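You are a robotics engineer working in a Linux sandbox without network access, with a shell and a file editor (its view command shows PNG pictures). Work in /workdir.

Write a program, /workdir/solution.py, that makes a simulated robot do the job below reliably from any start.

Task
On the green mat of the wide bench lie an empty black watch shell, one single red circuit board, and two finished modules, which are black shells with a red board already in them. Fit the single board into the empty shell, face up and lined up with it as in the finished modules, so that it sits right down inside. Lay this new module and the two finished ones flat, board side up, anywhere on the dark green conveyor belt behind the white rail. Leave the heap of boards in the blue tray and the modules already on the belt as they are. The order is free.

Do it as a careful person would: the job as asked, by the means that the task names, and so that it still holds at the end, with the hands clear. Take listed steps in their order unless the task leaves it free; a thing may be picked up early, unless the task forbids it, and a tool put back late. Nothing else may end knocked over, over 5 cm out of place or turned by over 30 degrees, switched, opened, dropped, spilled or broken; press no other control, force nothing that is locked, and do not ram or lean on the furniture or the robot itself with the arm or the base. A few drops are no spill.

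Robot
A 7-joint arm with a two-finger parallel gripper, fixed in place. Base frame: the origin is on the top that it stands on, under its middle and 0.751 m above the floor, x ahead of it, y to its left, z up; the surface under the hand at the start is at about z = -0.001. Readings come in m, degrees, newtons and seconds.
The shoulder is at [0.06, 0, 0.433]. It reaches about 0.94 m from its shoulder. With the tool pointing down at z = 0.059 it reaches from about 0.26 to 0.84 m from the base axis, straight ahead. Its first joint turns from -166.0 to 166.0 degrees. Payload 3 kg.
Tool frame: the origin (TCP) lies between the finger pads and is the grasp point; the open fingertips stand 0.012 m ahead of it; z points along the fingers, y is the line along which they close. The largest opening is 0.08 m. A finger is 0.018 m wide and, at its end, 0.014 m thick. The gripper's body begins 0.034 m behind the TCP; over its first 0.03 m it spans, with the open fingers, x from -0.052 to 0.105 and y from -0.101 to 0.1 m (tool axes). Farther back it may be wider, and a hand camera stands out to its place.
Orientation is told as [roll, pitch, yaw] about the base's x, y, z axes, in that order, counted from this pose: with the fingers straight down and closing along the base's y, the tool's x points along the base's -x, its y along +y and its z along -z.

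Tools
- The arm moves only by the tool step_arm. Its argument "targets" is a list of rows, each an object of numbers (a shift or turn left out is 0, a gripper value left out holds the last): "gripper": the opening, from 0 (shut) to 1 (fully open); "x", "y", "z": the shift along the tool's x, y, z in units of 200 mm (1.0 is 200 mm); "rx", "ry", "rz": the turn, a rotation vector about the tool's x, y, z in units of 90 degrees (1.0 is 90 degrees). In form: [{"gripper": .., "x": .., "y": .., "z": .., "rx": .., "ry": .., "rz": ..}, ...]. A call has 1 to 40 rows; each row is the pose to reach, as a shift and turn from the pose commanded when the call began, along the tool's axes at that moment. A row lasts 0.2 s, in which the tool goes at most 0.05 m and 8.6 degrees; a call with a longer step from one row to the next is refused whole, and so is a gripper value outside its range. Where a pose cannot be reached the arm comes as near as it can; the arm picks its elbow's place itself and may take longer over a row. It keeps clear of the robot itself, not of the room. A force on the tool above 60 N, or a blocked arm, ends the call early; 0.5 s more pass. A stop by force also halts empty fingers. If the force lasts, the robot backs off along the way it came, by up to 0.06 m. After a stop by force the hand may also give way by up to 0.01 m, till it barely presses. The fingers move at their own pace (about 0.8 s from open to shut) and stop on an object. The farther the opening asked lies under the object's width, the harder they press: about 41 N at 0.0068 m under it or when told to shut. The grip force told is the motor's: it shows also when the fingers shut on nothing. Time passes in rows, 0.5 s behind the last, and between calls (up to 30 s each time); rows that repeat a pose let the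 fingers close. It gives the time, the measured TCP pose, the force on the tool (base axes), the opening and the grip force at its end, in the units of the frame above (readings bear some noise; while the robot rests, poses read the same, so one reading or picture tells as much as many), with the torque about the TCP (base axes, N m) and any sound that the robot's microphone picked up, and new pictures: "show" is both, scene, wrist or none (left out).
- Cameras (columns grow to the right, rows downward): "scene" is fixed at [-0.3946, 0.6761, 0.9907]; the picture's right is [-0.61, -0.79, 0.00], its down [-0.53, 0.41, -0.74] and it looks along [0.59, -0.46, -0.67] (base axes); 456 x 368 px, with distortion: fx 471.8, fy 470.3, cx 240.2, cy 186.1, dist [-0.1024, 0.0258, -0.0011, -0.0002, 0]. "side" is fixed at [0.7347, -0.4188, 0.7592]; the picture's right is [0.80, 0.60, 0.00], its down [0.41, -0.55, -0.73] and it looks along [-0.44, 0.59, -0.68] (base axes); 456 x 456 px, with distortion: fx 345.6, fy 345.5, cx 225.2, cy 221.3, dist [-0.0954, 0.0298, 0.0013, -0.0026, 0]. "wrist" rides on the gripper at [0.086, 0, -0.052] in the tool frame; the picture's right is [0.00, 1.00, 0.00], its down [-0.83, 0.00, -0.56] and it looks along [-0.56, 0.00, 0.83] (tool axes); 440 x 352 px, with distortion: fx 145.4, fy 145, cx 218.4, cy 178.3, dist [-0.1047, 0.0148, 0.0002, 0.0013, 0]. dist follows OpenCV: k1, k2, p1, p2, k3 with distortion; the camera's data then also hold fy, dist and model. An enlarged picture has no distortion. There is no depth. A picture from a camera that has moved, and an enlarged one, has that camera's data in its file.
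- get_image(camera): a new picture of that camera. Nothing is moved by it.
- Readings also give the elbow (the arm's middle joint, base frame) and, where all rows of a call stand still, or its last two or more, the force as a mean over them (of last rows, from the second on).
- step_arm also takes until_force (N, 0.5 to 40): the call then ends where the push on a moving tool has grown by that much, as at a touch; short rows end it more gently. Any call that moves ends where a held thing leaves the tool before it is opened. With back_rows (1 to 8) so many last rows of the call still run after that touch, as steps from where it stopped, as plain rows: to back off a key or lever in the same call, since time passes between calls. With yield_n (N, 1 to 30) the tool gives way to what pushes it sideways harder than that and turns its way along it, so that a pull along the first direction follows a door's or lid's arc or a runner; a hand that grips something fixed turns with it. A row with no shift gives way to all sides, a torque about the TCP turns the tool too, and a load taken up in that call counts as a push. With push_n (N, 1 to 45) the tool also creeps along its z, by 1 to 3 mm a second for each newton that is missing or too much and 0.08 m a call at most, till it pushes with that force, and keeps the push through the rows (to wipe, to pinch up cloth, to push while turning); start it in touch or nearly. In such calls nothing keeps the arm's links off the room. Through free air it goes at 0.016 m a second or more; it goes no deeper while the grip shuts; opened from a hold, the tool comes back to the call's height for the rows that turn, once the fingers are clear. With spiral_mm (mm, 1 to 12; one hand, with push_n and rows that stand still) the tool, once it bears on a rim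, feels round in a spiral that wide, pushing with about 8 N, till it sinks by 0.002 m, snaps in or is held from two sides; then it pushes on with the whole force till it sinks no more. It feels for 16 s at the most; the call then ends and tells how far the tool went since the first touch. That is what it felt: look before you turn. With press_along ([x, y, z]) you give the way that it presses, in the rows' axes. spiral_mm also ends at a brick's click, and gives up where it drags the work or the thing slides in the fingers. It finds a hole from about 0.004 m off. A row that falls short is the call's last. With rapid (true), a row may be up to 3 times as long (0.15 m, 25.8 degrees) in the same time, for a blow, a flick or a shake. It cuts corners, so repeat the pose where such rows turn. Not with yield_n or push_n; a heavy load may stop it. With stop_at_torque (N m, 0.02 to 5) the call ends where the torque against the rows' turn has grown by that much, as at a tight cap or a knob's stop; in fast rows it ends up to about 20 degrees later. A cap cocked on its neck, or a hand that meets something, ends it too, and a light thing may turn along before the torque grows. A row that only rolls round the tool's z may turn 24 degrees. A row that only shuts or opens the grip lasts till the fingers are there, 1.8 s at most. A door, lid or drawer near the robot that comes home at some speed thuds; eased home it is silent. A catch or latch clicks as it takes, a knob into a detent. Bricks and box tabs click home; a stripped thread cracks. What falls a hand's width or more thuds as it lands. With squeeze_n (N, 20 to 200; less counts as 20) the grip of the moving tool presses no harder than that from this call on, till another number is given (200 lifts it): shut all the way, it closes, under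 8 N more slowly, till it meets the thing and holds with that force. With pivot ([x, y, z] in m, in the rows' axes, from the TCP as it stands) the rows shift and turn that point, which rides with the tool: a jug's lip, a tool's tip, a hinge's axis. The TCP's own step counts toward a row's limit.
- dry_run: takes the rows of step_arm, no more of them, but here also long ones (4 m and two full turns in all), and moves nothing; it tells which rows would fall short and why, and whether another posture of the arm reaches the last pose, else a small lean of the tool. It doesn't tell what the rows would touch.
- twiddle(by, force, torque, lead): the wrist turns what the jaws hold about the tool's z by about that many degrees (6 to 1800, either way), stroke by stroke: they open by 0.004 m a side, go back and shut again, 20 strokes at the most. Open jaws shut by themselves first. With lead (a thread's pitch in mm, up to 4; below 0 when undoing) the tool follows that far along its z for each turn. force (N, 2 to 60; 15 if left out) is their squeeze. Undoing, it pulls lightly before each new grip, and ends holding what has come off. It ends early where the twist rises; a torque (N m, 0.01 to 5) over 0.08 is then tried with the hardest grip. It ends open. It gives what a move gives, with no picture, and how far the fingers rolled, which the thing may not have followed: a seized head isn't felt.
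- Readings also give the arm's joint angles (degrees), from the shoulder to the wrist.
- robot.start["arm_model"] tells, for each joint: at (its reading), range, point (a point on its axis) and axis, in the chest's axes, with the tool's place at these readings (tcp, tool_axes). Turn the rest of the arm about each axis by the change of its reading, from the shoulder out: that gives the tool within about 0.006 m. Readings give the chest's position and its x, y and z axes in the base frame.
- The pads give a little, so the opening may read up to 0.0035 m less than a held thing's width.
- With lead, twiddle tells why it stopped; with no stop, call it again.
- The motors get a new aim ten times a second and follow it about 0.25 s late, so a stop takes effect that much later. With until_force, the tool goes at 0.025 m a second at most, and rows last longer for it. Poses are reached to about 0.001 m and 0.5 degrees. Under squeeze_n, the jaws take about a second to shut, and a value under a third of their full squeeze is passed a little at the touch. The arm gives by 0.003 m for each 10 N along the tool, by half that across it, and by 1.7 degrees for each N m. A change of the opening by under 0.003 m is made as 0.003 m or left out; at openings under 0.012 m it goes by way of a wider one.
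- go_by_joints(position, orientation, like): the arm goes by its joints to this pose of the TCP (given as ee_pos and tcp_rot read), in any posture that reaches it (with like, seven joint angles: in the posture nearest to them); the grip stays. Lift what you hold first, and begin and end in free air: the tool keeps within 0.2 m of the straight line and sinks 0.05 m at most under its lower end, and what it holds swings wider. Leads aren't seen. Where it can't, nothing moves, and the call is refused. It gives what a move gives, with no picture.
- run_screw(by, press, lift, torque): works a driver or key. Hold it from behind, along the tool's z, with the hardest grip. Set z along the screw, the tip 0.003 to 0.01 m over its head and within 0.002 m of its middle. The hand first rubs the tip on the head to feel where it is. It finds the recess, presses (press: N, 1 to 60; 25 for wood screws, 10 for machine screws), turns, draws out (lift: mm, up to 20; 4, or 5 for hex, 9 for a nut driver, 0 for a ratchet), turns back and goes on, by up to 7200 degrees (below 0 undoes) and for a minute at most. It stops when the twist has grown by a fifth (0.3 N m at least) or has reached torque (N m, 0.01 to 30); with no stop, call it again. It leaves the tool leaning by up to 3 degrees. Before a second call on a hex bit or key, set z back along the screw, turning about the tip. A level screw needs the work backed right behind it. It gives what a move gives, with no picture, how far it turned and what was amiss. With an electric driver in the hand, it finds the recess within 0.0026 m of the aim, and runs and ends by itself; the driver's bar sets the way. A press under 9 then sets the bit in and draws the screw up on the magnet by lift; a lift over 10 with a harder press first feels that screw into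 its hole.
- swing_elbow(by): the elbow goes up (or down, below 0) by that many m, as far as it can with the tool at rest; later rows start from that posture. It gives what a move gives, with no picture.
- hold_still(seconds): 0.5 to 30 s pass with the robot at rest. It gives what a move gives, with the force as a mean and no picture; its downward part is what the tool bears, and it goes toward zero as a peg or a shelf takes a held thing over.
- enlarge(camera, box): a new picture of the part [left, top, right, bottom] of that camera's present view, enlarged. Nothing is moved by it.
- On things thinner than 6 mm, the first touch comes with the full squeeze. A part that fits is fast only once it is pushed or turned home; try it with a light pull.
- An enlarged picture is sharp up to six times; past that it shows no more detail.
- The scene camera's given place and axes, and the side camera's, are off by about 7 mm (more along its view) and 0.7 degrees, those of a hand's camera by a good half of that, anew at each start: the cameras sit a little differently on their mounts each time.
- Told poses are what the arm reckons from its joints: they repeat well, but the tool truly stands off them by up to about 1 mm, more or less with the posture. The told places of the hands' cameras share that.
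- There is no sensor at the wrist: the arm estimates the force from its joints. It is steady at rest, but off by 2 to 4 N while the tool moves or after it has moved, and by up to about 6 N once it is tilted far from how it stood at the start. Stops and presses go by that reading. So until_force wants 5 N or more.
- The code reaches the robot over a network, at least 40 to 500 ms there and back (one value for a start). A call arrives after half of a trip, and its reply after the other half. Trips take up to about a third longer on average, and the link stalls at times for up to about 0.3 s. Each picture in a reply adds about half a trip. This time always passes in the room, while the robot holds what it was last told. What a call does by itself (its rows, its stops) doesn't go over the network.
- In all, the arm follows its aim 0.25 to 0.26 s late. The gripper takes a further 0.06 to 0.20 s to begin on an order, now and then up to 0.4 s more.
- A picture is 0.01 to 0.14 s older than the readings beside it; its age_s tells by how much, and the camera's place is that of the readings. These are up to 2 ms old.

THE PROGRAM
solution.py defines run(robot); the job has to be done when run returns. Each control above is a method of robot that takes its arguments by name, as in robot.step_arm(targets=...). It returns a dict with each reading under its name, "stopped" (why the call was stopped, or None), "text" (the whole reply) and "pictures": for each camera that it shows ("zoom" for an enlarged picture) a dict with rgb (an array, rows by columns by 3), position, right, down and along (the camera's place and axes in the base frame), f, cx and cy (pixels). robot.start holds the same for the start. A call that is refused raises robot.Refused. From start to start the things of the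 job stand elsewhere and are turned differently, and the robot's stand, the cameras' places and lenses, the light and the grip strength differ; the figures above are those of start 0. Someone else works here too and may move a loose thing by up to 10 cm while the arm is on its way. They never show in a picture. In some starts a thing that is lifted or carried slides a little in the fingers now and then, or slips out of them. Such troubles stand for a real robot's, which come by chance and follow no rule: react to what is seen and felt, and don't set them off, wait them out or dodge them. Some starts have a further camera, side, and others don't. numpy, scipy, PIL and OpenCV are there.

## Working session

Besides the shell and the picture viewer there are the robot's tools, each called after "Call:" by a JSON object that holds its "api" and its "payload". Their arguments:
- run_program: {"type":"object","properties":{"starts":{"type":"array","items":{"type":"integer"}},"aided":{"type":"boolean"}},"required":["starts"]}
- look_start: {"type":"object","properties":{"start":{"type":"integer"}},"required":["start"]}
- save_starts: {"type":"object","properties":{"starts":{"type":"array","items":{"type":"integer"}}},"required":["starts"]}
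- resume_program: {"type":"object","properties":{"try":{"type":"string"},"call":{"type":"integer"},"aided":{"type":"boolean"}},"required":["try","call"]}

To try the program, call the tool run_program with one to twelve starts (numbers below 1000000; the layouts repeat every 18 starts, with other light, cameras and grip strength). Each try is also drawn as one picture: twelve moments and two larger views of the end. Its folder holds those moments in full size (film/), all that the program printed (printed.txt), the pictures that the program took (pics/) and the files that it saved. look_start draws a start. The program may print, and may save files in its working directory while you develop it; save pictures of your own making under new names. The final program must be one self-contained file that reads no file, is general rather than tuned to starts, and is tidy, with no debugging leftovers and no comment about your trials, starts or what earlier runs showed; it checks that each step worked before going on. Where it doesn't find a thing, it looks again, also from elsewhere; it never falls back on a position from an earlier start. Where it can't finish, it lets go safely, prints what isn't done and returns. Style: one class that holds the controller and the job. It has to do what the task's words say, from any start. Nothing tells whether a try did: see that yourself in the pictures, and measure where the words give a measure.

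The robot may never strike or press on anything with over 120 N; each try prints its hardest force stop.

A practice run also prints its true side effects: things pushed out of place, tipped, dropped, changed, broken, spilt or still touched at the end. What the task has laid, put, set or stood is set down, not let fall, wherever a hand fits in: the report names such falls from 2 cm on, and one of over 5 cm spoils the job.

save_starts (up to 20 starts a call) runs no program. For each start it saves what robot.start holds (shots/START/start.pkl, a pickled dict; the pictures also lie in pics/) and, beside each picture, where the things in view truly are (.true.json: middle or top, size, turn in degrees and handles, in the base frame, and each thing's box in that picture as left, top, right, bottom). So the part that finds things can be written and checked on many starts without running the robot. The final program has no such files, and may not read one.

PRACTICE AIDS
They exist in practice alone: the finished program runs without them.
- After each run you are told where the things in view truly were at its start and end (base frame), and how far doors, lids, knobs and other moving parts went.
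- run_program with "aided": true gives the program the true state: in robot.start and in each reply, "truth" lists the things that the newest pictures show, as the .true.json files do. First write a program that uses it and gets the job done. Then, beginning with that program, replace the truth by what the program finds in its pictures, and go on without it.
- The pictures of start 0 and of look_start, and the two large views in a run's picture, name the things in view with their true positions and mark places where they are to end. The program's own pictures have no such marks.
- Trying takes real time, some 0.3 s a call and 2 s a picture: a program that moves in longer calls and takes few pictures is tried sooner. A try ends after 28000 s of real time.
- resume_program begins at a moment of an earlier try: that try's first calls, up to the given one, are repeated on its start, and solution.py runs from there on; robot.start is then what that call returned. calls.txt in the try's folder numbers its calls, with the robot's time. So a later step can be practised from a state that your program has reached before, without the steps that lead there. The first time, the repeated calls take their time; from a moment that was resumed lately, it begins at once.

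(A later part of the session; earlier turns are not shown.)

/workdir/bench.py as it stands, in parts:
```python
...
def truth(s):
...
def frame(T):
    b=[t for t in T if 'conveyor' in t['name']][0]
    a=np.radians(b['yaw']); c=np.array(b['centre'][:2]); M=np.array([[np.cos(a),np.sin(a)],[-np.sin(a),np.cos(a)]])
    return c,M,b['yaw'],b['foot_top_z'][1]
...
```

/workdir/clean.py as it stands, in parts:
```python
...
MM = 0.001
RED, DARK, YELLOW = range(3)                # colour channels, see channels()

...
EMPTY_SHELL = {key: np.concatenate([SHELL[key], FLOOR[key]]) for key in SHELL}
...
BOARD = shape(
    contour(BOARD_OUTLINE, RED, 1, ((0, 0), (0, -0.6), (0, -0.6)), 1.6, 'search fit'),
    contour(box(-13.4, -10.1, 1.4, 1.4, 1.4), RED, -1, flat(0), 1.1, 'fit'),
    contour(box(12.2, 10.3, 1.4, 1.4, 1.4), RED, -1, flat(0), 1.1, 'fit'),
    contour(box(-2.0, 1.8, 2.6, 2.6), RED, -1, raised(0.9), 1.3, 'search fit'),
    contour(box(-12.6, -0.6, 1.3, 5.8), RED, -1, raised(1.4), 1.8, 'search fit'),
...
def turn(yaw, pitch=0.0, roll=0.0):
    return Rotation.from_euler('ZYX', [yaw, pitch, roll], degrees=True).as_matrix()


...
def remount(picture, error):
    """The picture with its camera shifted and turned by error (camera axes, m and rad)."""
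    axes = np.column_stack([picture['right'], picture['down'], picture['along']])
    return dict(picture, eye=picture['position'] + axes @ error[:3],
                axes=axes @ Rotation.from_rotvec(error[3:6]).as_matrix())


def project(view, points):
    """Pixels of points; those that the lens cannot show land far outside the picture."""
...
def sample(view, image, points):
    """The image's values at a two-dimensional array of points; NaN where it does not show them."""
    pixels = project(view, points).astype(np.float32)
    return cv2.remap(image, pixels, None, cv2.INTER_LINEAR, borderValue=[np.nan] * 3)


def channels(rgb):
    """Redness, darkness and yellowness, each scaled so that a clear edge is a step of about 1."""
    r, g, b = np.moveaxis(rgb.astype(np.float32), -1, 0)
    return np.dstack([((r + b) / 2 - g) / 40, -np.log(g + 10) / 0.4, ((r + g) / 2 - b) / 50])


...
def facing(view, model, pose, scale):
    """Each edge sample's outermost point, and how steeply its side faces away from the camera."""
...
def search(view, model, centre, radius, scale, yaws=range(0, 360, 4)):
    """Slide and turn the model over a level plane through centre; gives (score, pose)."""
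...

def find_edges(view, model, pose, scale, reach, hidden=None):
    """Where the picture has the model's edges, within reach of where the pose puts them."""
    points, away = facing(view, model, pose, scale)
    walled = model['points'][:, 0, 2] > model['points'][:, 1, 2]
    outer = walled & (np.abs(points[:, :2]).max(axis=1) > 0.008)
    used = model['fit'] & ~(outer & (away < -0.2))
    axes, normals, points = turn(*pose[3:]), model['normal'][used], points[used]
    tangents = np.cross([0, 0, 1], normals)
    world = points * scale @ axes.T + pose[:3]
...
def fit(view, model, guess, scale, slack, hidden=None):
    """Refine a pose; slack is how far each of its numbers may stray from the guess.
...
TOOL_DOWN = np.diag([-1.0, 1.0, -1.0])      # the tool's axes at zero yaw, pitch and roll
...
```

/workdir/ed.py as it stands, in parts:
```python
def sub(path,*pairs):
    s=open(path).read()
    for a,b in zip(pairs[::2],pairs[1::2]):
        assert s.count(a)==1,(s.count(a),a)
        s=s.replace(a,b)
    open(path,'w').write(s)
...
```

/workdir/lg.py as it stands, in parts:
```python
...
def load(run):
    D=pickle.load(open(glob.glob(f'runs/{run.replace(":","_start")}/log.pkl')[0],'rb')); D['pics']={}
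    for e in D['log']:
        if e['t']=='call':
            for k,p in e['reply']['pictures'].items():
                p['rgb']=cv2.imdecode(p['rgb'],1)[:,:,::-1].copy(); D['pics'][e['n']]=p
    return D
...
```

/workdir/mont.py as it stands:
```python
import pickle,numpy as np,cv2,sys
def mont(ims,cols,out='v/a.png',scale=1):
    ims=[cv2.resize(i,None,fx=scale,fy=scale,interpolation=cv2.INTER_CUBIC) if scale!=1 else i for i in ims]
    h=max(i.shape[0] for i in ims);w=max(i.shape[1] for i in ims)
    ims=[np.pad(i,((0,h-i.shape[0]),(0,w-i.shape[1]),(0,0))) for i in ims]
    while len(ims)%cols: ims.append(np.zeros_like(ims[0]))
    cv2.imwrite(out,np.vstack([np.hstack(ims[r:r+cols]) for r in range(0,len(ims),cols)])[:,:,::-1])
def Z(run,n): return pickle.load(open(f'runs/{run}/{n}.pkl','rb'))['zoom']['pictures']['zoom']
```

```bash
cd /workdir && cat src/z_dev.py build.sh ed.py lg.py; ls runs
```

```text
# ================================================================ development hooks
import pickle as _pk, time as _time, traceback as _tb
_LOG = []
_CTX = []


def _slim(x):
    if isinstance(x, SimpleNamespace):
        return dict(kind=x.kind, pose=np.array(x.pose))
    if isinstance(x, dict):
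        return {'pic': x['id']} if 'id' in x else '{}'
    if isinstance(x, (list, tuple)):
        return [_slim(y) for y in x[:12]]
    if isinstance(x, np.ndarray) and x.size > 40:
        return 'array'
    return x


class _Proxy:
    def __init__(self, robot):
        self._r = robot; self.start = robot.start; self.Refused = robot.Refused; self.n = 0

    def __getattr__(self, name):
        def call(**kw):
            self.n += 1
            try:
                reply = getattr(self._r, name)(**kw)
            except self.Refused as e:
                _LOG.append(dict(t='refused', n=self.n, name=name, kw=kw, text=str(e), ctx=list(_CTX)))
                raise
            for p in reply.get('pictures', {}).values():
                p['id'] = self.n
            keep = dict(reply)
            keep['pictures'] = {k: dict(p, rgb=cv2.imencode('.jpg', p['rgb'][:, :, ::-1], [cv2.IMWRITE_JPEG_QUALITY, 98, cv2.IMWRITE_JPEG_SAMPLING_FACTOR, cv2.IMWRITE_JPEG_SAMPLING_FACTOR_444])[1]) for k, p in reply.get('pictures', {}).items()}
            _LOG.append(dict(t='call', n=self.n, name=name, kw=kw, reply=keep, ctx=list(_CTX), wall=_time.time()))
            if self.n > 900:
                raise KeyboardInterrupt
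            return reply
        return call


def _trace(owner, name, job=None):
    inner = owner[name] if isinstance(owner, dict) else getattr(owner, name)

    def outer(*a, **k):
        _CTX.append(name)
        out = 'raised'
        try:
            out = inner(*a, **k)
            return out
        except RuntimeError as e:
            out = 'raised ' + str(e)
            raise
        finally:
            _CTX.pop()
            args = [next((n for n in ('BOARD', 'SHELL', 'EMPTY_SHELL', 'FLOOR') if x is globals()[n]), None) or _slim(x) for x in a]
            _LOG.append(dict(t='fn', name=name, args=args, out=_slim(out), ctx=list(_CTX),
                             state=dict(mount=job.mount, scale=job.scale, mat=job.mat, rail=job.rail, held=job.held, tool=job.tool, shell=job.shell)))
    if isinstance(owner, dict):
        owner[name] = outer
    else:
        setattr(owner, name, outer)


def run(robot):
    t0, c0 = _time.time(), _time.process_time()
    job = WatchJob(_Proxy(robot))
    skip = 'read nearby bearing on_bench along depth grid open_spot leeway easiest wide_view viewpoint all_found carrying run step line creep settle'.split()
    for name in vars(WatchJob):
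        if not name.startswith('_') and name not in skip:
            _trace(job, name, job)
    for name in ('search', 'fit'):
        _trace(globals(), name, job)
    try:
        job.run()
    except BaseException:
        print(_tb.format_exc())
    print('wall %.0f cpu %.0f' % (_time.time() - t0, _time.process_time() - c0))
    _pk.dump(dict(log=_LOG, start=robot.start, room=None if job.room is None else job.room.astype(np.float16),
                  gap=None if job.gap is None else job.gap.astype(np.float16)), open('log.pkl', 'wb'))
#!/bin/sh
cd /workdir
cat src/a_vision.py src/b_bench.py src/c_job.py > clean.py
if [ "$1" = final ]; then cp clean.py solution.py; else cat clean.py src/z_dev.py $1 > solution.py; fi
python -c "import solution"
def sub(path,*pairs):
    s=open(path).read()
    for a,b in zip(pairs[::2],pairs[1::2]):
        assert s.count(a)==1,(s.count(a),a)
        s=s.replace(a,b)
    open(path,'w').write(s)
J='src/c_job.py';V='src/a_vision.py';B='src/b_bench.py'
import pickle,sys,glob,numpy as np,cv2
import arm
from bench import frame
from mont import mont
def load(run):
    D=pickle.load(open(glob.glob(f'runs/{run.replace(":","_start")}/log.pkl')[0],'rb')); D['pics']={}
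    for e in D['log']:
        if e['t']=='call':
            for k,p in e['reply']['pictures'].items():
                p['rgb']=cv2.imdecode(p['rgb'],1)[:,:,::-1].copy(); D['pics'][e['n']]=p
    return D
def fm(x):
    if isinstance(x,np.ndarray) and x.shape==(6,): return '[%.1f %.1f %.1f|%.1f %.1f %.1f]'%(*(x[:3]*1000),*x[3:])
    if isinstance(x,np.ndarray): return '['+' '.join('%.0f'%(v*1000) for v in x.ravel()[:4])+']'
    if isinstance(x,(float,np.floating)): return '%.3g'%x
    if isinstance(x,dict): return ' '.join(fm(v) if k!='pic' else f'#{v}' for k,v in x.items())
    if isinstance(x,list): return ','.join(fm(v) for v in x if not isinstance(v,str) or v!='{}')
    return str(x)
def bench_of(D):
    for r in [D['start']]+[e['reply'] for e in D['log'] if e['t']=='call']:
        if any('conveyor' in t['name'] for t in r.get('truth',[])): return frame(r['truth'])
def show(D,a=0,b=9999,names=None,calls=True):
    n=0; fr=bench_of(D)
    for e in D['log']:
        n=e.get('n',n)
        if not a<=n<=b: continue
        if e['t']=='refused': print(n,'REFUSED',e['name'],e['text'][:200])
        elif e['t']=='call':
            r=e['reply']
            if 'ee_pos' in r and (calls or (r['stopped'] and 'feel_down' not in e['ctx'])):
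                cl=min(arm.clearance(D['start'],r['joint angles'],fr).items(),key=lambda k:k[1]) if fr else None
                snd=[l for l in r['text'].split('\n') if 'sound' in l or 'click' in l or 'thud' in l]
                print(n,'t%.0f'%r['time'],e['name'][:4],'/'.join(e['ctx'][-2:]),{k:v for k,v in e['kw'].items() if k in('until_force','push_n')} or '',fm(np.r_[r['ee_pos'],r['tcp_rot'][::-1]]),'o%.1f'%(r['opening']*1000),'F',np.round(r['wrist_force']).astype(int),'q357',np.round(r['joint angles'][2::2]).astype(int),cl if cl and cl[1][0]<.03 else '',(r['stopped'] or '')[:75],snd or '')
        elif names is None and e['name'] in('measure','board_at','shell_under','seating','survey','belt_place','calibrate') or names and e['name'] in names or (isinstance(e['out'],str) and e['out'].startswith('raised') and len(e['ctx'])<=1):
            print('  ',n,e['name'],fm(e['args'])[:70] if names else '','->',fm(e['out']), (fm(np.r_[e['state']['mount'][:3],np.degrees(e['state']['mount'][3:])]),e['state']['scale'],e['state']['mat']) if e['name']=='calibrate' else '')
if __name__=='__main__':
    D=load(sys.argv[1]); A=sys.argv[2:]
    if A and A[0]=='p':
        ims=[]
        for n in A[1:]:
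            im=D['pics'][int(n)]['rgb'].copy(); cv2.putText(im,n,(4,20),0,.7,(255,255,0),2); ims.append(im)
        mont(ims,min(4,len(ims)))
    elif A: show(D,int(A[0]),int(A[1]),A[2].split(',') if len(A)>2 else None,len(A)<4)
    else: show(D,calls=False)
002_start0
004_start0
005_start0
006_start0
007_start0
007_start1
007_start2
007_start3
007_start4
007_start5
007_start6
007_start7
007_start8
008_start0
```

```bash
cd /workdir && sed -n 286,335p src/c_job.py; cat runs/008_start0/printed.txt; ls runs/008_start0 runs/008_start0/film; python lg.py 008:0 | sed -n '/^ *17[0-9]/,$p' | cut -c1-200 | head -70
```

```text
        for twist in (-40, 80, 0):
            *self.rail, length = find_rail(views, self.mat, np.arange(-180, 180, 1.5),
                                           np.arange(0.2, 1.2, 0.006))
            if length > 0.2:
                break
            self.line(self.tool + [0, 0, 0, twist, 0, 0], until_force=10)
            views += [self.look(), self.look('scene')]
        else:
            raise RuntimeError('the rail is not to be seen')
        scene = self.robot.start['pictures']['scene']
        aim = np.array(scene['position']) - np.array(scene['along']) * scene['position'][2] / scene['along'][2]
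        self.middle = aim[:2]
        if self.depth(self.tool) > RISE_DEPTH:
            self.line(np.r_[self.on_bench(self.along(self.tool), RISE_DEPTH), self.tool[2:]])
        self.line(np.r_[self.tool[:2], OVERHEAD, self.tool[3:]])

    def chart(self, views):
        """From overhead views, refine the rail and map tall things and what is on the belt."""
        yaw, distance = self.rail
        self.rail = find_rail(views, self.mat, yaw + np.arange(-4, 4.1, 0.4),
                              distance + np.arange(-0.12, 0.12, 0.003))[:2]
        grid = self.grid()
        depth, votes = self.depth(grid), 0
        for view in views:
            covered, seen = covered_ground(view, grid, depth)
            votes = votes + 2 * covered - seen
        blocked = votes >= 0
        # What stands upright at the rail hides a strip right across the belt.
        upright = bulk((blocked & (depth > RAIL_BAND)) | (depth > 0.14), 0.008, 0.1)
        self.room = distance_from((bulk(blocked, 0.034, 0.014) | upright) & (depth < 0.09))
        self.gap = distance_from(bulk(blocked & (depth > RAIL_BAND) & (depth < 0.115), 0.008, 0))

    def scan(self, view, parts, tried):
        """Add to parts what an overhead view shows lying loose on the mat or by the rail."""
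        grid = self.grid()
        covered, seen = covered_ground(view, grid, self.depth(grid))
        covered &= (self.room > 0.012) & (self.gap > 0.02) & (self.depth(grid) < 0.11)
        covered &= apart(grid, self.shoulder) < REACH + 0.05
        for _ in range(10):
            for spot in tried + [part.pose for part in parts]:
                covered &= apart(grid, spot) > 0.032
            width = distance_from(~covered)
            if width.max() < 0.012 or self.all_found(parts):
                return
            spot = grid.reshape(-1, 3)[(width - 0.03 * apart(grid, self.middle) - (width < 0.012)).argmax()]
            part = self.identify(spot, 0.03)
            tried = tried + [spot]
            if (part is not None and look_up(self.room, part.pose) > 0.012 and look_up(self.gap, part.pose) > 0.015
                    and all(apart(part.pose, other.pose) > 0.022 for other in parts)):
                parts.append(part)
Looking again: a move was stopped.
Looking again: a move was stopped.
Looking again: the part is not in the hand as it should be.
Looking again: the part is not in the hand as it should be.
Looking again: the part is not in the hand as it should be.
Looking again: the part is not in the hand as it should be.
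Looking again: the part is not in the hand as it should be.
Setting the part down here: a move was stopped.
Looking again: the part is not in the hand as it should be.
1 of 3 modules lie on the belt.
wall 491 cpu 23
runs/008_start0:
calls.txt
film
film.png
log.pkl
pics
printed.txt
solution.py

runs/008_start0/film:
00_0s.png
01_25s.png
02_51s.png
03_74s.png
04_96s.png
05_122s.png
06_165s.png
07_204s.png
08_257s.png
09_320s.png
10_397s.png
11_476s.png
   172 board_at  -> [342.7 216.0 29.9|-64.1 0.1 0.2] 
   172 belt_place  -> [553.9 422.8 25.0|-139.9 0.0 0.0] 
174 t221 step deliver/travel  [415.7 275.2 37.7|40.1 0.2 0.4] o8.3 F [-3  0  0] q357 [  7 -43  30]  stopped in row 12: the held thing left the tool; the commanded pose is now  
   174 deliver  -> raised a move was stopped 
   174 work  -> raised a move was stopped 
   185 survey  -> module [414.0 274.0 2.4|228.0 0.0 0.0],module [302.0 -73.0 2.4|320.0 0.0 0.0] 
   192 measure  -> module [414.0 274.5 3.5|229.6 0.9 0.6] 
   192 shell_under  -> [414.0 274.4 8.1|229.6 0.1 0.0] 
   192 seating  -> [-0.1 -0.0 -4.6|0.0 0.8 0.6],[414.0 274.4 8.1|229.6 0.1 0.0] 
   197 board_at  -> [414.5 275.4 3.5|229.6 0.2 0.0] 
   205 board_at  -> [415.0 274.4 29.2|-130.3 0.4 0.0] 
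   205 belt_place  -> [553.9 422.8 25.0|-139.9 0.0 0.0] 
   208 board_at  -> None 
   208 deliver  -> raised the part is not in the hand as it should be 
   208 work  -> raised the part is not in the hand as it should be 
   220 survey  -> module [415.0 274.0 2.4|228.0 0.0 0.0],module [302.0 -73.0 2.4|320.0 0.0 0.0] 
   227 measure  -> module [414.8 274.7 3.4|229.5 0.9 0.5] 
   227 shell_under  -> [414.8 274.6 8.0|229.5 0.0 -0.0] 
   227 seating  -> [-0.1 -0.0 -4.6|-0.0 0.8 0.5],[414.8 274.6 8.0|229.5 0.0 -0.0] 
   232 board_at  -> [415.5 275.7 3.2|229.5 0.2 0.1] 
   237 board_at  -> [415.8 274.9 28.4|-130.6 0.4 -0.0] 
   237 belt_place  -> [553.9 422.8 25.0|220.1 0.0 0.0] 
   240 board_at  -> None 
   240 deliver  -> raised the part is not in the hand as it should be 
   240 work  -> raised the part is not in the hand as it should be 
   252 survey  -> module [416.0 275.0 2.4|228.0 0.0 0.0],module [302.0 -74.0 2.4|320.0 0.0 0.0] 
   259 measure  -> module [415.1 276.1 3.5|229.7 0.8 0.5] 
   259 shell_under  -> [415.0 276.0 8.1|229.7 0.0 -0.0] 
   259 seating  -> [-0.1 -0.0 -4.6|0.0 0.8 0.5],[415.0 276.0 8.1|229.7 0.0 -0.0] 
   263 board_at  -> [415.7 276.7 3.3|229.8 0.2 -0.1] 
   271 board_at  -> None 
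   271 deliver  -> raised the part is not in the hand as it should be 
   271 work  -> raised the part is not in the hand as it should be 
   280 survey  -> module [416.0 275.0 2.4|232.0 0.0 0.0],module [302.0 -73.0 2.4|320.0 0.0 0.0] 
   287 measure  -> module [415.3 276.0 3.4|229.6 0.8 0.6] 
   287 shell_under  -> [415.3 275.9 8.0|229.5 0.1 -0.1] 
   287 seating  -> [-0.1 0.0 -4.5|0.1 0.8 0.7],[415.3 275.9 8.0|229.5 0.1 -0.1] 
   291 board_at  -> [415.8 276.7 3.4|229.6 0.2 0.1] 
   297 board_at  -> [416.5 276.6 28.0|-130.6 0.2 -0.1] 
   297 belt_place  -> [553.9 422.8 25.0|220.1 0.0 0.0] 
   300 board_at  -> None 
   300 deliver  -> raised the part is not in the hand as it should be 
   300 work  -> raised the part is not in the hand as it should be 
   312 survey  -> module [415.0 274.0 2.4|232.0 0.0 0.0],module [302.0 -73.0 2.4|320.0 0.0 0.0] 
   319 measure  -> module [414.6 275.3 3.6|229.8 1.0 0.9] 
   319 shell_under  -> [414.6 275.3 8.1|229.8 0.1 -0.2] 
   319 seating  -> [0.0 0.0 -4.4|-0.0 0.9 1.1],[414.6 275.3 8.1|229.8 0.1 -0.2] 
   324 board_at  -> [415.3 276.1 3.5|229.8 0.2 0.0] 
   332 board_at  -> [414.6 276.3 29.1|-130.2 0.4 -0.1] 
   332 belt_place  -> [553.9 422.8 25.0|220.1 0.0 0.0] 
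   335 board_at  -> None 
   335 deliver  -> raised the part is not in the hand as it should be 
   335 work  -> raised the part is not in the hand as it should be 
337 t433 step let_go/travel  [437.3 300.9 38.4|39.8 0.3 -0.1] o0.1 F [ 0 -1  1] q357 [ 18 -54  38]  stopped in row 8: the held thing left the tool; the commanded pose is now t 
   337 travel  -> raised a move was stopped 
   347 survey  -> module [302.0 -73.0 2.4|320.0 0.0 0.0],module [494.0 356.0 2.4|220.0 0.0 0.0] 
   354 measure  -> module [492.9 357.2 3.3|220.5 1.0 0.3] 
   354 shell_under  -> [492.9 357.1 7.7|220.3 0.1 0.3] 
   354 seating  -> [-0.0 -0.1 -4.4|0.1 0.9 0.0],[492.9 357.1 7.7|220.3 0.1 0.3] 
   361 board_at  -> [493.7 357.7 3.6|220.5 0.1 -0.1] 
   366 board_at  -> None 
   366 deliver  -> raised the part is not in the hand as it should be 
   366 work  -> raised the part is not in the hand as it should be 
```

```bash
cd /workdir && python lg.py 008:0 p 205 208 240 271 297 300 335 366; python lg.py 008:0 205 208 search,fit x; python lg.py 008:0 271 271 search,fit x;  python lg.py 008:0 366 366 search,fit x
```

```text
   205 search #205,BOARD,[414 274 29],0.012,1.01,[-158495 -154495 -150495 -146495] -> 0.275,[414.7 274.2 29.3|-130.5 0.0 0.0] 
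   205 fit #205,BOARD,[413.7 274.2 29.3|-130.5 0.9 0.5],1.01,0.004,0.004,0.004,6, -> [415.0 274.4 29.2|-130.3 0.4 0.0],0.611 
   205 fit #205,BOARD,[414.7 274.2 29.3|-130.5 0.9 0.5],1.01,0.004,0.004,0.004,6, -> [415.0 274.4 29.2|-130.3 0.4 0.0],0.611 
   208 search #208,BOARD,[555 422 25],0.012,1.01,[-168252 -164252 -160252 -156252] -> 0.193,[553.8 420.8 25.4|-140.3 0.0 0.0] 
   208 fit #208,BOARD,[554.8 421.8 25.4|-140.3 0.1 -0.1],1.01,0.004,0.004,0.004,6 -> [555.4 422.2 24.8|-139.4 -2.6 -3.7],0.263 
   208 fit #208,BOARD,[553.8 420.8 25.4|-140.3 0.1 -0.1],1.01,0.004,0.004,0.004,6 -> [554.8 421.7 25.3|-140.0 -0.2 -0.6],0.284 
   208 deliver module [414.0 274.0 2.4|228.0 0.0 0.0] -> raised the part is not in the hand as it should be 
   208 work module [414.0 274.0 2.4|228.0 0.0 0.0],module [302.0 -73.0 2.4|320.0 0 -> raised the part is not in the hand as it should be 
   271 search #271,BOARD,[414 275 29],0.012,1.01,[-158345 -154345 -150345 -146345] -> 0.251,[415.3 276.1 28.5|-130.3 0.0 0.0] 
   271 fit #271,BOARD,[414.3 275.1 28.5|-130.3 0.8 0.5],1.01,0.004,0.004,0.004,6, -> [415.0 276.1 28.6|-130.4 0.2 -0.1],0.526 
   271 fit #271,BOARD,[415.3 276.1 28.5|-130.3 0.8 0.5],1.01,0.004,0.004,0.004,6, -> [415.0 276.1 28.6|-130.4 0.2 -0.1],0.526 
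   271 deliver module [416.0 275.0 2.4|228.0 0.0 0.0] -> raised the part is not in the hand as it should be 
   271 work module [416.0 275.0 2.4|228.0 0.0 0.0],module [302.0 -74.0 2.4|320.0 0 -> raised the part is not in the hand as it should be 
   366 search #366,BOARD,[493 357 29],0.012,1.01,[-167510 -163510 -159510 -155510] -> 0.222,[493.9 358.1 29.4|-139.5 0.0 0.0] 
   366 fit #366,BOARD,[492.9 357.1 29.4|-139.5 1.0 0.3],1.01,0.004,0.004,0.004,6, -> [493.3 357.1 30.3|-138.5 -4.6 -0.2],0.295 
   366 fit #366,BOARD,[493.9 358.1 29.4|-139.5 1.0 0.3],1.01,0.004,0.004,0.004,6, -> [493.7 357.6 30.0|-139.3 0.1 0.2],0.432 
   366 deliver module [494.0 356.0 2.4|220.0 0.0 0.0] -> raised the part is not in the hand as it should be 
   366 work module [302.0 -73.0 2.4|320.0 0.0 0.0],module [494.0 356.0 2.4|220.0 0 -> raised the part is not in the hand as it should be 
```

View /workdir/v/a.png

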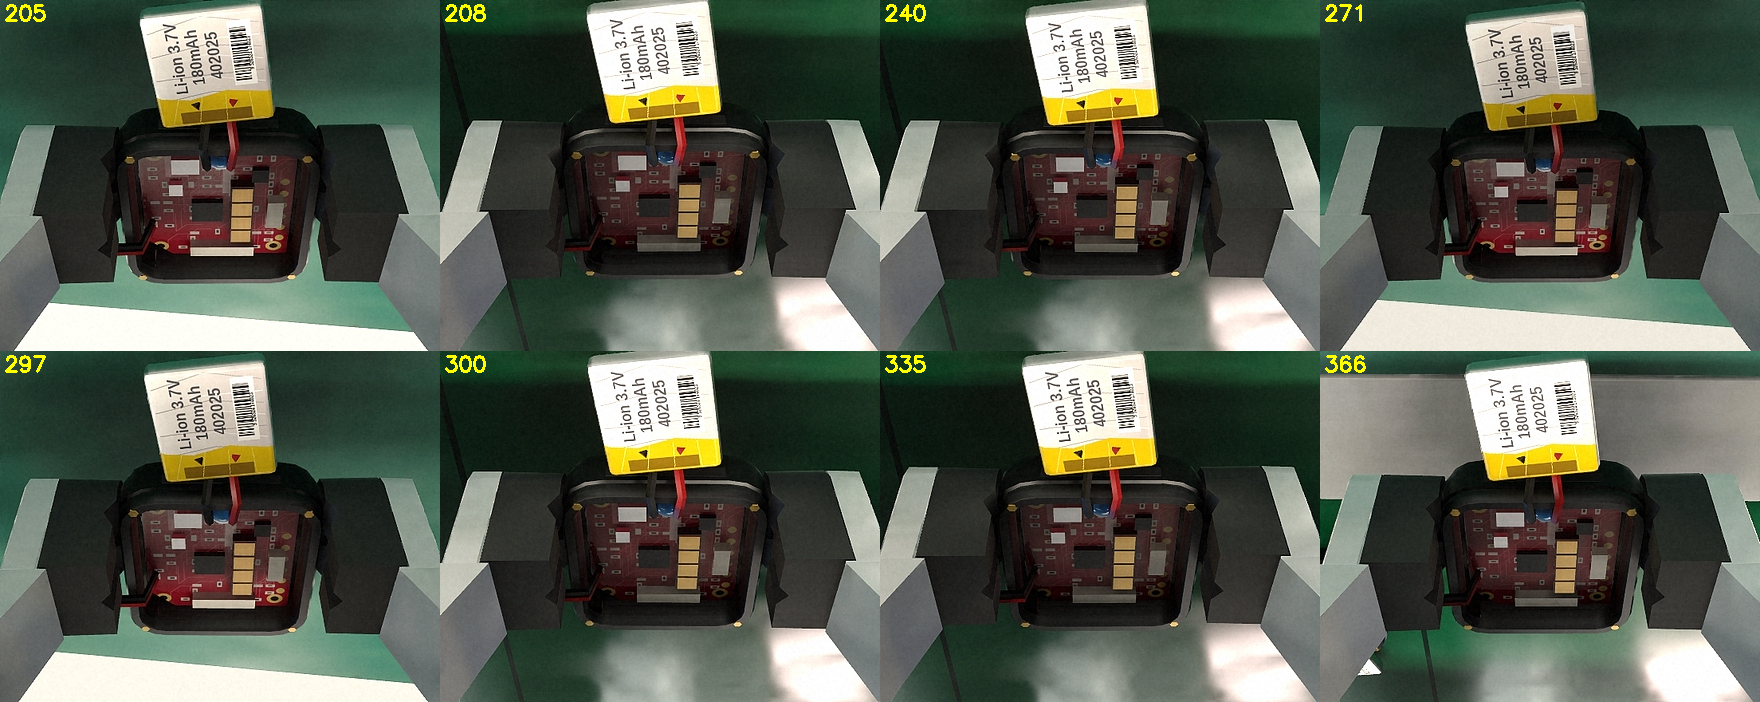

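```bash
cd /workdir && cat > t_settle.py <<'E'
from lg import *
from clean import *
D=load(sys.argv[1]); prev=D['start']; cmd=np.array(prev['ee_pos']); R=turn(*prev['tcp_rot'][::-1])@TOOL_DOWN
for e in D['log']:
    if e['t']!='call' or 'ee_pos' not in e['reply']: continue
    r=e['reply']
    if e['name']=='step_arm':
        row=e['kw']['targets'][-1]; d=R@np.array([row.get(k,0) for k in 'xyz'])*.2
        w=R@np.array([row.get(k,0) for k in ('rx','ry','rz')])*90
        cmd=cmd+d; R=Rotation.from_rotvec(w,degrees=True).as_matrix()@R
    if r['stopped'] or e['name']!='step_arm' or 'push_n' in e['kw']:
        cmd=np.array(r['ee_pos']); R=turn(*r['tcp_rot'][::-1])@TOOL_DOWN; d=w=np.zeros(3)
    M=turn(*r['tcp_rot'][::-1])@TOOL_DOWN
    if int(sys.argv[2])<=e['n']<=int(sys.argv[3]):
        print(e['n'],e['ctx'][-1][:8],len(e['kw'].get('targets',[])),'cmd',np.round(d*1e3,1),np.round(w,1),'moved',np.round((np.array(r['ee_pos'])-prev['ee_pos'])*1e3,1),'lag',np.round((r['ee_pos']-cmd)*1e3,1),np.round(Rotation.from_matrix(M@R.T).as_rotvec(degrees=True),1),'S' if r['stopped'] else '')
    prev=r
E
python t_settle.py 008:0 52 92
```

```text
53 travel 3 cmd [  5.6 -44.   -0.4] [-0.4  0.1 -0.6] moved [  5.8 -44.9   0.2] lag [-0.4  0.2  0.7] [ 0.  -0.1  0.1] 
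54 line_up 2 cmd [-0.3  0.8 -9.6] [ 0.2  0.2 -0.1] moved [ -0.1   0.7 -10.1] lag [-0.2  0.   0.2] [0.1 0.  0.2] 
55 line_up 2 cmd [-0.2  0.2  0.5] [-0.1 -0.1 -0.1] moved [-0.2  0.3  0. ] lag [-0.2  0.2 -0.3] [ 0.2  0.1 -0.2] 
56 line_up 2 cmd [ 0.  -0.1  0.5] [-0.1 -0.1  0.4] moved [-0.1  0.1  1.2] lag [-0.4  0.4  0.4] [ 0.2  0.2 -0.1] 
57 line_up 2 cmd [ 0.1 -0.2 -0.7] [-0.1 -0.1 -0.1] moved [ 0.1 -0.1 -0.6] lag [-0.4  0.6  0.5] [ 0. -0.  0.] 
59 line_up 2 cmd [ 0.1  0.2 -4.5] [ 0.1  0.1 -0.1] moved [-0.2  0.  -4.8] lag [-0.7  0.4  0.2] [-0.  -0.2  0.1] 
60 line_up 2 cmd [0.3 0.2 0.3] [ 0.1  0.1 -0.1] moved [ 0.2 -0.1  0. ] lag [-0.8  0.1 -0.1] [ 0.1 -0.   0.1] 
61 line_up 2 cmd [0.1 0.3 0.3] [-0.2 -0.2 -0.1] moved [0.  0.  0.1] lag [-0.9 -0.1 -0.2] [0.3 0.2 0.2] 
62 line_up 2 cmd [0.1 0.3 0.2] [-0.2 -0.2 -0.1] moved [1.  1.  0.8] lag [-0.   0.6  0.4] [0.3 0.  0.2] 
64 line_up 2 cmd [-0.9 -0.8 -0.8] [0.1 0.2 0.1] moved [-1.1 -1.2 -1.3] lag [-0.2  0.2 -0.1] [ 0.2 -0.2  0.2] 
65 line_up 2 cmd [0.2 0.4 0.5] [0.1 0.2 0.1] moved [-0.4  0.2  0.5] lag [-0.7 -0.1 -0.1] [ 0.3 -0.   0.1] 
66 line_up 2 cmd [ 0.6  0.2 -0. ] [-0.2 -0.2  0.1] moved [ 1.   0.3 -0.1] lag [-0.3 -0.  -0.1] [-0.   0.1  0. ] 
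67 line_up 2 cmd [-0.4 -0.1  0.1] [ 0.3 -0.2  0.1] moved [-0.7  0.   0.4] lag [-0.5  0.   0.2] [ 0.1 -0.1 -0.1] 
69 line_up 2 cmd [-0.2 -0.4 -0.5] [-0.3  0.2  0.3] moved [ 0.2 -0.1 -0.1] lag [-0.2  0.4  0.6] [-0.1  0.1  0.1] 
70 line_up 2 cmd [-0.4 -0.3 -0.4] [ 0.2 -0.2 -0.2] moved [-0.7 -0.4 -1.1] lag [-0.5  0.3 -0.1] [ 0.2  0.  -0. ] 
71 line_up 2 cmd [0.3 0.1 0.7] [-0.3  0.1  0.2] moved [-0.1 -0.1  1. ] lag [-0.9  0.2  0.2] [ 0.4 -0.1 -0.2] 
72 line_up 2 cmd [ 0.4  0.2 -0.3] [-0.3  0.1  0.2] moved [ 1.1 -0.1 -0.3] lag [-0.2 -0.1  0.2] [0.3 0.2 0.1] 
74 feel_dow 7 cmd [0. 0. 0.] [0. 0. 0.] moved [ 0.6  1.  -6.4] lag [0. 0. 0.] [0. 0. 0.] S
76 jaws 2 cmd [0. 0. 0.] [0. 0. 0.] moved [-0.7 -0.8 -0.1] lag [-0.7 -0.8 -0.1] [-0.1  0.1 -0. ] 
77 rise 2 cmd [-0.  -0.  21.7] [0. 0. 0.] moved [-0.4  0.2 21.6] lag [-1.1 -0.6 -0.2] [-0.1 -0.  -0. ] 
78 travel 3 cmd [1.5 0.4 0.1] [ 1.7 -0.4 -8.4] moved [2.1 0.8 0.3] lag [-0.5 -0.2 -0. ] [-0.2 -0.3 -0.1] 
80 jaws 2 cmd [0. 0. 0.] [0. 0. 0.] moved [-0.1 -0.1 -0.2] lag [-0.6 -0.3 -0.2] [-0.2 -0.3  0. ] 
81 travel 3 cmd [-27.8 -57.3  -0.1] [0.1 0.3 0. ] moved [-28.2 -57.6   0. ] lag [-1.  -0.6 -0.1] [ 0.1 -0.3  0. ] 
82 travel 14 cmd [ 12.4 -11.7  -0.1] [ -0.7   0.1 -90.2] moved [ 12.5 -11.8   0.2] lag [-0.9 -0.7  0.1] [-0.2 -0.  -0.1] 
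83 travel 3 cmd [34.5 35.1 -0.1] [ 0.3 -0.3  0.1] moved [34.3 35.6  0.3] lag [-1.1 -0.2  0.5] [-0.2 -0.  -0.1] 
85 press 2 cmd [-19.7   0.4  -0.5] [-0.  0. -0.] moved [-19.9   0.   -1. ] lag [-1.3 -0.6 -0. ] [-0.1 -0.1  0.1] 
86 press 2 cmd [0.2 0.5 0.5] [-0.1  0.1 -0.1] moved [0.9 0.7 1. ] lag [-0.5 -0.4  0.5] [-0.  -0.1  0.1] 
87 press 2 cmd [-0.7 -0.2 -0.5] [-0.1  0.  -0. ] moved [-1.  -0.7 -1.4] lag [-0.8 -0.9 -0.4] [ 0.1 -0.1  0.1] 
88 press 2 cmd [0.3 0.5 0.9] [-0.1  0.  -0. ] moved [0.2 0.3 1.2] lag [-0.9 -1.  -0.1] [-0.2  0.1  0.1] 
89 press 2 cmd [  0.1   0.2 -14.3] [ 0.3 -0.2 -0. ] moved [  0.4   0.4 -14.1] lag [-0.6 -0.9  0.1] [-0.1 -0.  -0.4] 
90 press 2 cmd [-0.3 -0.2 -0.2] [-0.1  0.1  0.5] moved [ 0.   0.2 -0.1] lag [-0.3 -0.4  0.2] [-0.  -0.1 -0.2] 
91 press 2 cmd [-0.3 -0.4 -0.1] [-0.1  0.1 -0.1] moved [-0.3 -0.8 -0.2] lag [-0.2 -0.8  0.1] [-0.3  0.1 -0.2] 
92 feel_dow 6 cmd [0. 0. 0.] [0. 0. 0.] moved [ 0.4  0.4 -4.1] lag [0. 0. 0.] [0. 0. 0.] S
```

```bash
cd /workdir && cat > t_fit.py <<'E'
from lg import *
import clean
from clean import *
def fits(D):
    seen=set()
    for e in D['log']:
        if e['t']=='fn' and e['name']=='fit' and not isinstance(e['out'],str):
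            a=e['args']; n=a[0]['pic']
            v=remount(D['pics'][n],e['state']['mount']); v['channels']=channels(v['rgb'])
            yield n,e,v,getattr(clean,a[1]),a[2:]
def draw(v,model,pose,scale,edges,txt):
    im=cv2.resize(v['rgb'],None,fx=1.5,fy=1.5,interpolation=cv2.INTER_CUBIC)
    pts=facing(v,model,pose,scale)[0][model['fit']]
    for p in project(v,pts*scale@turn(*pose[3:]).T+pose[:3]): cv2.circle(im,tuple(np.int32((p+.5)*1.5).tolist()),1,(0,128,255),-1)
    for p in edges['pixels']: cv2.circle(im,tuple(np.int32((p+.5)*1.5).tolist()),2,(0,255,0),-1)
    cv2.putText(im,txt,(4,20),0,.7,(255,255,0),2); return im
if __name__=='__main__':
    D=load(sys.argv[1]); ims=[]; done=set()
    for n,e,v,model,a in fits(D):
        if str(n) in sys.argv[2:] and (n,e['args'][1]) not in done:
            done.add((n,e['args'][1]))
            pose,ag,ed=fit(v,model,*a); ims.append(draw(v,model,pose,a[1],ed,'%d %.2f'%(n,ag)))
            if 'c' in sys.argv: ims.append(cv2.resize(np.clip(v['channels'][...,[model['channel'][0]]*3]*100+80,0,255).astype(np.uint8),None,fx=1.5,fy=1.5))
    mont(ims,2 if len(ims)<5 else 3)
E
python t_fit.py 008:0 205 208 c; python -c "
import json
for t in json.load(open('shots/0/pics/000_scene.true.json')): print(t)
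" | cut -c1-220
```

```text
time_s
things
```

View /workdir/v/a.png

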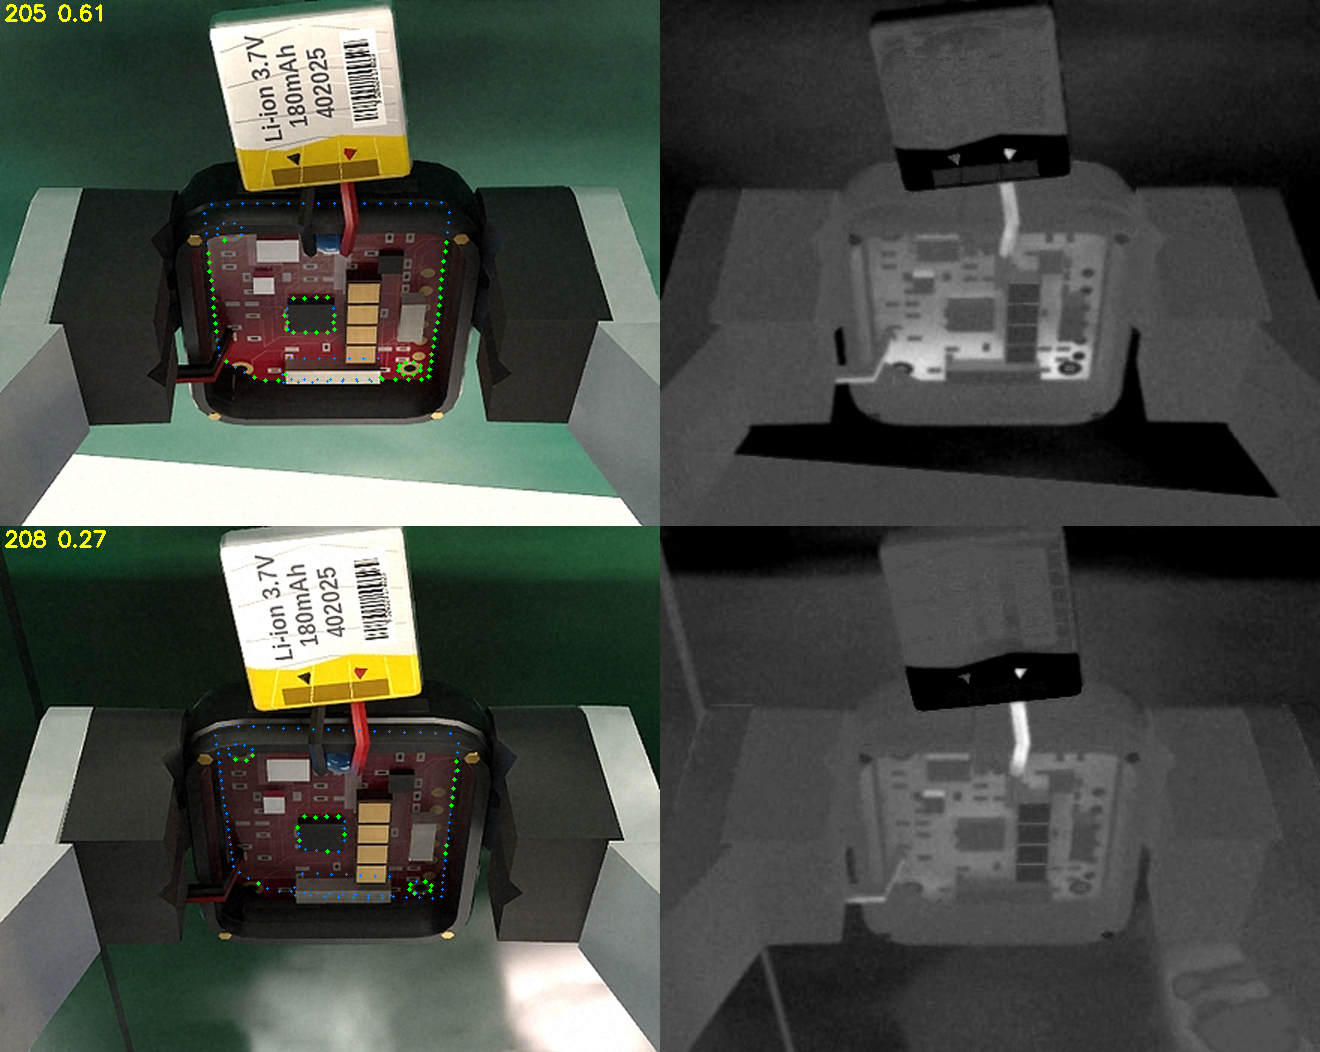

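```bash
cd /workdir && cat t_id.py; cat > t_refit.py <<'E'
from t_fit import *
for run in sys.argv[1:]:
    D=load(run); best={}
    for n,e,v,model,a in fits(D):
        pose,ag,ed=fit(v,model,*a); k=(n,e['args'][1][0])
        if ag>best.get(k,(0,))[0]: best[k]=(ag,e['out'][1],np.linalg.norm(pose[:3]-e['out'][0][:3])*1e3)
    print(run,' '.join('%d%s:%.2f>%.2f%s'%(*k,b[1],b[0],'(%.1f)'%b[2] if b[2]>.3 else '') for k,b in best.items() if min(b[:2])<.7))
E
python - <<'E'
from ed import *
sub(V,"""    return np.dstack([((r + b) / 2 - g) / 40, -np""","""    light = np.clip(0.35 * cv2.GaussianBlur(r, (0, 0), 6), 14, 40)
    return np.dstack([((r + b) / 2 - g) / light, -np""")
E
./build.sh; python t_refit.py 008:0
```

```text
from t_surv import *
import time
np.set_printoptions(precision=1,suppress=True,linewidth=170)
from bench import truth,frame
rows=[[],[],[],[]]
for s in range(9):
    c0,M,yaw,z=frame(truth(s)); seen=set()
    for full,zs in D[s]['views']:
        for c,p in zs:
            uv=M@(c[:2]-c0)
            kind=0 if np.hypot(*(uv-[.075,-.388]))<.03 else 1 if np.hypot(*(uv-[-.1,-.41]))<.03 else 2 if uv[1]<-.55 else 3
            v=remount(p,np.zeros(6)); v['channels']=channels(p['rgb'])
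            c=np.r_[c[:2],0.0]
            t=time.time()
            sb,pb=search(v,BOARD,c,.028,1); ss,ps=search(v,EMPTY_SHELL,c+[0,0,.004],.028,1)
            sm,_=search(v,SHELL,pb[:3]+[0,0,.004],.003,1,[pb[3]])
            S=[.004,.004,.004,8,2,2]
            pb,qb,_=fit(v,BOARD,pb,1,S); ps,qs,_=fit(v,SHELL,ps,1,S)
            pose=ps if kind==3 else pb
            if s%3==0: print(s,kind,f'board {sb:.2f} {qb:.2f} ring {sm:.2f} | shell {ss:.2f} {qs:.2f}',(pose[:3]-c)*1000,'%.1f'%(time.time()-t))
            rows[kind].append((sb,qb,sm,ss,qs))
            if kind not in seen:
                seen.add(kind)
                g=level_grid(pose[3],np.arange(-.028,.05,.0004),np.arange(.036,-.03,-.0004),0)+pose[:3]
                D[s][kind]=np.nan_to_num(sample(v,p['rgb'].astype(np.float32),g)).astype(np.uint8)
np.set_printoptions(precision=2)
for k in range(4): print(k,len(rows[k]),np.min(rows[k],0),np.max(rows[k],0))
mont([D[s][k] for k in range(4) for s in range(9)],9)
008:0 172B:0.67>0.67 205B:0.61>0.66 208B:0.26>0.61(1.5) 232B:0.67>0.71 237B:0.59>0.67 240B:0.29>0.61 263B:0.71>0.69(0.4) 271B:0.53>0.67(0.3) 291B:0.69>0.72(0.3) 297B:0.62>0.72(0.4) 300B:0.28>0.61(0.4) 324B:0.69>0.69(0.4) 332B:0.56>0.67 335B:0.23>0.59 361B:0.65>0.73 366B:0.29>0.62
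```

```bash
cd /workdir && head -12 t_surv.py; sed -i 's/if s%3==0: print/if 0: print/' t_id.py; python t_id.py; python -c "
import json
for t in json.load(open('shots/0/pics/000_scene.true.json'))['things']: print(t)
" | cut -c1-200
```

```text
import pickle,sys,numpy as np,cv2
exec(open('src/a_vision.py').read()+open('src/b_bench.py').read())
from mont import mont
D={s:pickle.load(open(f'runs/007_start{s}/survey.pkl','rb')) for s in range(9)}
if __name__=='__main__':
    ims=[]
    for s in (0,3,6):
        for full,z in D[s]['views']: ims.append(full['pictures']['wrist']['rgb'])
        ims.append(D[s]['views'][0][1][s%4][1]['rgb'])
    mont(ims,4)
0 18 [0.42 0.54 0.16 0.19 0.01] [0.65 0.94 0.3  0.28 0.41]
1 18 [0.34 0.32 0.53 0.39 0.58] [0.55 0.9  0.82 0.54 1.  ]
2 18 [0.32 0.29 0.66 0.47 0.46] [0.6  0.91 0.8  0.62 0.94]
3 18 [0.17 0.17 0.17 0.7  0.66] [0.31 0.47 0.45 0.89 1.  ]
{'name': 'wet-glued red circuit board', 'centre': [0.467, 0.102, 0.003], 'size': [0.058, 0.041, 0.01], 'yaw': -50.0, 'tilt': 2, 'foot_top_z': [-0.003, 0.01], 'box': [206, 192, 222, 206]}
{'name': 'work shell', 'top': [0.442, 0.3, 0.003], 'size': [0.034, 0.028], 'yaw': 87.0}
{'name': 'black watch shell', 'centre': [0.442, 0.3, 0.004], 'size': [0.039, 0.033, 0.009], 'yaw': 87.0, 'tilt': 0, 'foot_top_z': [-0.001, 0.008], 'box': [154, 227, 171, 240]}
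{'name': 'green conveyor belt', 'centre': [0.723, 0.4, -0.04], 'size': [3.6, 0.353, 0.07], 'yaw': -50.0, 'tilt': 0, 'foot_top_z': [-0.075, -0.005], 'box': [-2, -8, 236, 387]}
{'name': 'wet-glued watch module', 'centre': [0.343, 0.215, 0.004], 'size': [0.039, 0.033, 0.009], 'yaw': -64.0, 'tilt': 0, 'foot_top_z': [-0.001, 0.008], 'box': [200, 234, 215, 247]}
{'name': 'cured watch module', 'centre': [0.303, -0.071, 0.004], 'size': [0.039, 0.033, 0.009], 'yaw': -38.0, 'tilt': 0, 'foot_top_z': [-0.001, 0.008], 'box': [289, 198, 300, 209]}
{'name': 'wet-glued red circuit board', 'centre': [0.355, 0.206, 0.006], 'size': [0.058, 0.041, 0.01], 'yaw': -64.0, 'tilt': 0, 'foot_top_z': [0.001, 0.011], 'box': [198, 229, 217, 244]}
{'name': 'black watch module', 'centre': [0.629, 0.294, 0.409], 'size': [0.039, 0.033, 0.009], 'yaw': -57.0, 'tilt': 14, 'foot_top_z': [0.401, 0.418], 'box': [102, 71, 117, 80]}
{'name': 'fitted red circuit board', 'centre': [0.642, 0.288, 0.41], 'size': [0.056, 0.041, 0.006], 'yaw': -57.0, 'tilt': 14, 'foot_top_z': [0.402, 0.417], 'box': [102, 68, 118, 79]}
{'name': 'fitted red circuit board', 'centre': [0.666, 0.226, 0.407], 'size': [0.06, 0.041, 0.01], 'yaw': -62.0, 'tilt': 0, 'foot_top_z': [0.403, 0.412], 'box': [115, 59, 134, 69]}
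{'name': 'black watch module', 'centre': [0.613, 0.328, 0.406], 'size': [0.039, 0.033, 0.009], 'yaw': 31.0, 'tilt': 0, 'foot_top_z': [0.401, 0.41]}
{'name': 'black watch module', 'centre': [0.666, 0.242, 0.406], 'size': [0.039, 0.033, 0.009], 'yaw': -62.0, 'tilt': 0, 'foot_top_z': [0.401, 0.41], 'box': [112, 61, 129, 72]}
{'name': 'red circuit board', 'centre': [0.61, 0.338, 0.428], 'size': [0.059, 0.041, 0.016], 'yaw': 153.0, 'tilt': 31, 'foot_top_z': [0.404, 0.453], 'box': [85, 70, 102, 78]}
{'name': 'fitted red circuit board', 'centre': [0.619, 0.34, 0.416], 'size': [0.054, 0.039, 0.022], 'yaw': 31.0, 'tilt': 0, 'foot_top_z': [0.405, 0.427]}
{'name': 'black watch module', 'centre': [0.656, 0.314, 0.413], 'size': [0.039, 0.033, 0.009], 'yaw': -55.0, 'tilt': 20, 'foot_top_z': [0.401, 0.424]}
{'name': 'red circuit board', 'centre': [0.644, 0.288, 0.433], 'size': [0.055, 0.042, 0.021], 'yaw': 100.0, 'tilt': 26, 'foot_top_z': [0.412, 0.453], 'box': [92, 59, 116, 73]}
```

```bash
cd /workdir && python - <<'E'
from ed import *
sub(V,"""def find_edges(view""",'''def shows_red(view, pose):
    """Whether a good share of the middle of a part is as red as a board."""
    middle = np.stack(np.meshgrid(np.arange(-11, 12), np.arange(-9, 10), 0), -1)[:, :, 0] * MM
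    return np.mean(sample(view, view['channels'], pose[:3] + middle @ turn(pose[3]).T)[..., RED] > 0.4) > 0.2


def find_edges(view''')
E
cat > t_red.py <<'E'
from t_surv import *
from bench import truth,frame
def red(view,pose):
    middle = np.stack(np.meshgrid(np.arange(-11, 12), np.arange(-9, 10), 0), -1)[:, :, 0] * MM
    x=sample(view, view['channels'], pose[:3] + middle @ turn(pose[3]).T)[..., RED]
    return np.nanpercentile(x,[50,70,80])
rows=[[],[],[],[]]
for s in range(9):
    c0,M,yaw,z=frame(truth(s))
    for full,zs in D[s]['views']:
        for c,p in zs:
            uv=M@(c[:2]-c0)
            kind=0 if np.hypot(*(uv-[.075,-.388]))<.03 else 1 if np.hypot(*(uv-[-.1,-.41]))<.03 else 2 if uv[1]<-.55 else 3
            v=remount(p,np.zeros(6)); v['channels']=channels(p['rgb']); c=np.r_[c[:2],0.0]
            sb,pb=search(v,BOARD,c,.028,1); ss,ps=search(v,EMPTY_SHELL,c+[0,0,.004],.028,1)
            rows[kind].append(np.r_[red(v,pb),red(v,ps)])
np.set_printoptions(precision=2,suppress=True)
for k in range(4): print(k,np.min(rows[k],0),np.max(rows[k],0))
E
python t_red.py
```

```text
0 [ 0.34  0.46  0.58 -0.41 -0.08 -0.06] [1.13 1.41 1.56 0.61 1.19 1.42]
1 [0.64 0.82 0.91 0.65 0.82 0.91] [1.07 1.33 1.48 1.08 1.35 1.48]
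2 [0.61 0.78 0.88 0.57 0.79 0.88] [1.29 1.69 1.93 1.2  1.64 1.88]
3 [-0.04 -0.02 -0.02 -0.04 -0.03 -0.02] [0.4  0.45 0.47 0.37 0.41 0.44]
```

```bash
cd /workdir && python - <<'E'
from ed import *
sub('t_red.py',"""    x=sample(view, view['channels'], pose[:3] + middle @ turn(pose[3]).T)[..., RED]
""","""    r,g,b=sample(view, view['rgb'].astype(np.float32), pose[:3] + middle @ turn(pose[3]).T).T
    x=((r+b)/2-g)/(r+10)
""")
E
python t_red.py
```

```text
0 [ 0.06  0.09  0.11 -0.13 -0.01 -0.01] [0.23 0.3  0.33 0.18 0.26 0.31]
1 [0.14 0.19 0.21 0.15 0.19 0.21] [0.22 0.28 0.3  0.23 0.28 0.31]
2 [0.15 0.19 0.21 0.16 0.19 0.21] [0.28 0.37 0.4  0.26 0.36 0.39]
3 [-0.01 -0.01 -0.   -0.01 -0.01 -0.  ] [0.12 0.12 0.13 0.12 0.12 0.13]
```

```bash
cd /workdir && python - <<'E'
from ed import *
sub('t_red.py',"x=((r+b)/2-g)/(r+10)","x=(r-g)/(r+10)*(b>.6*g)")
E
python t_red.py; python t_id.py >/dev/null
```

```text
0 [ 0.12  0.18  0.23 -0.06 -0.02 -0.01] [0.38 0.48 0.52 0.23 0.38 0.46]
1 [0.28 0.36 0.4  0.27 0.35 0.39] [0.37 0.45 0.49 0.37 0.45 0.48]
2 [0.32 0.37 0.41 0.32 0.38 0.41] [0.5  0.64 0.67 0.45 0.6  0.66]
3 [-0.07 -0.06 -0.05 -0.06 -0.05 -0.03] [0.04 0.04 0.06 0.04 0.04 0.05]
```

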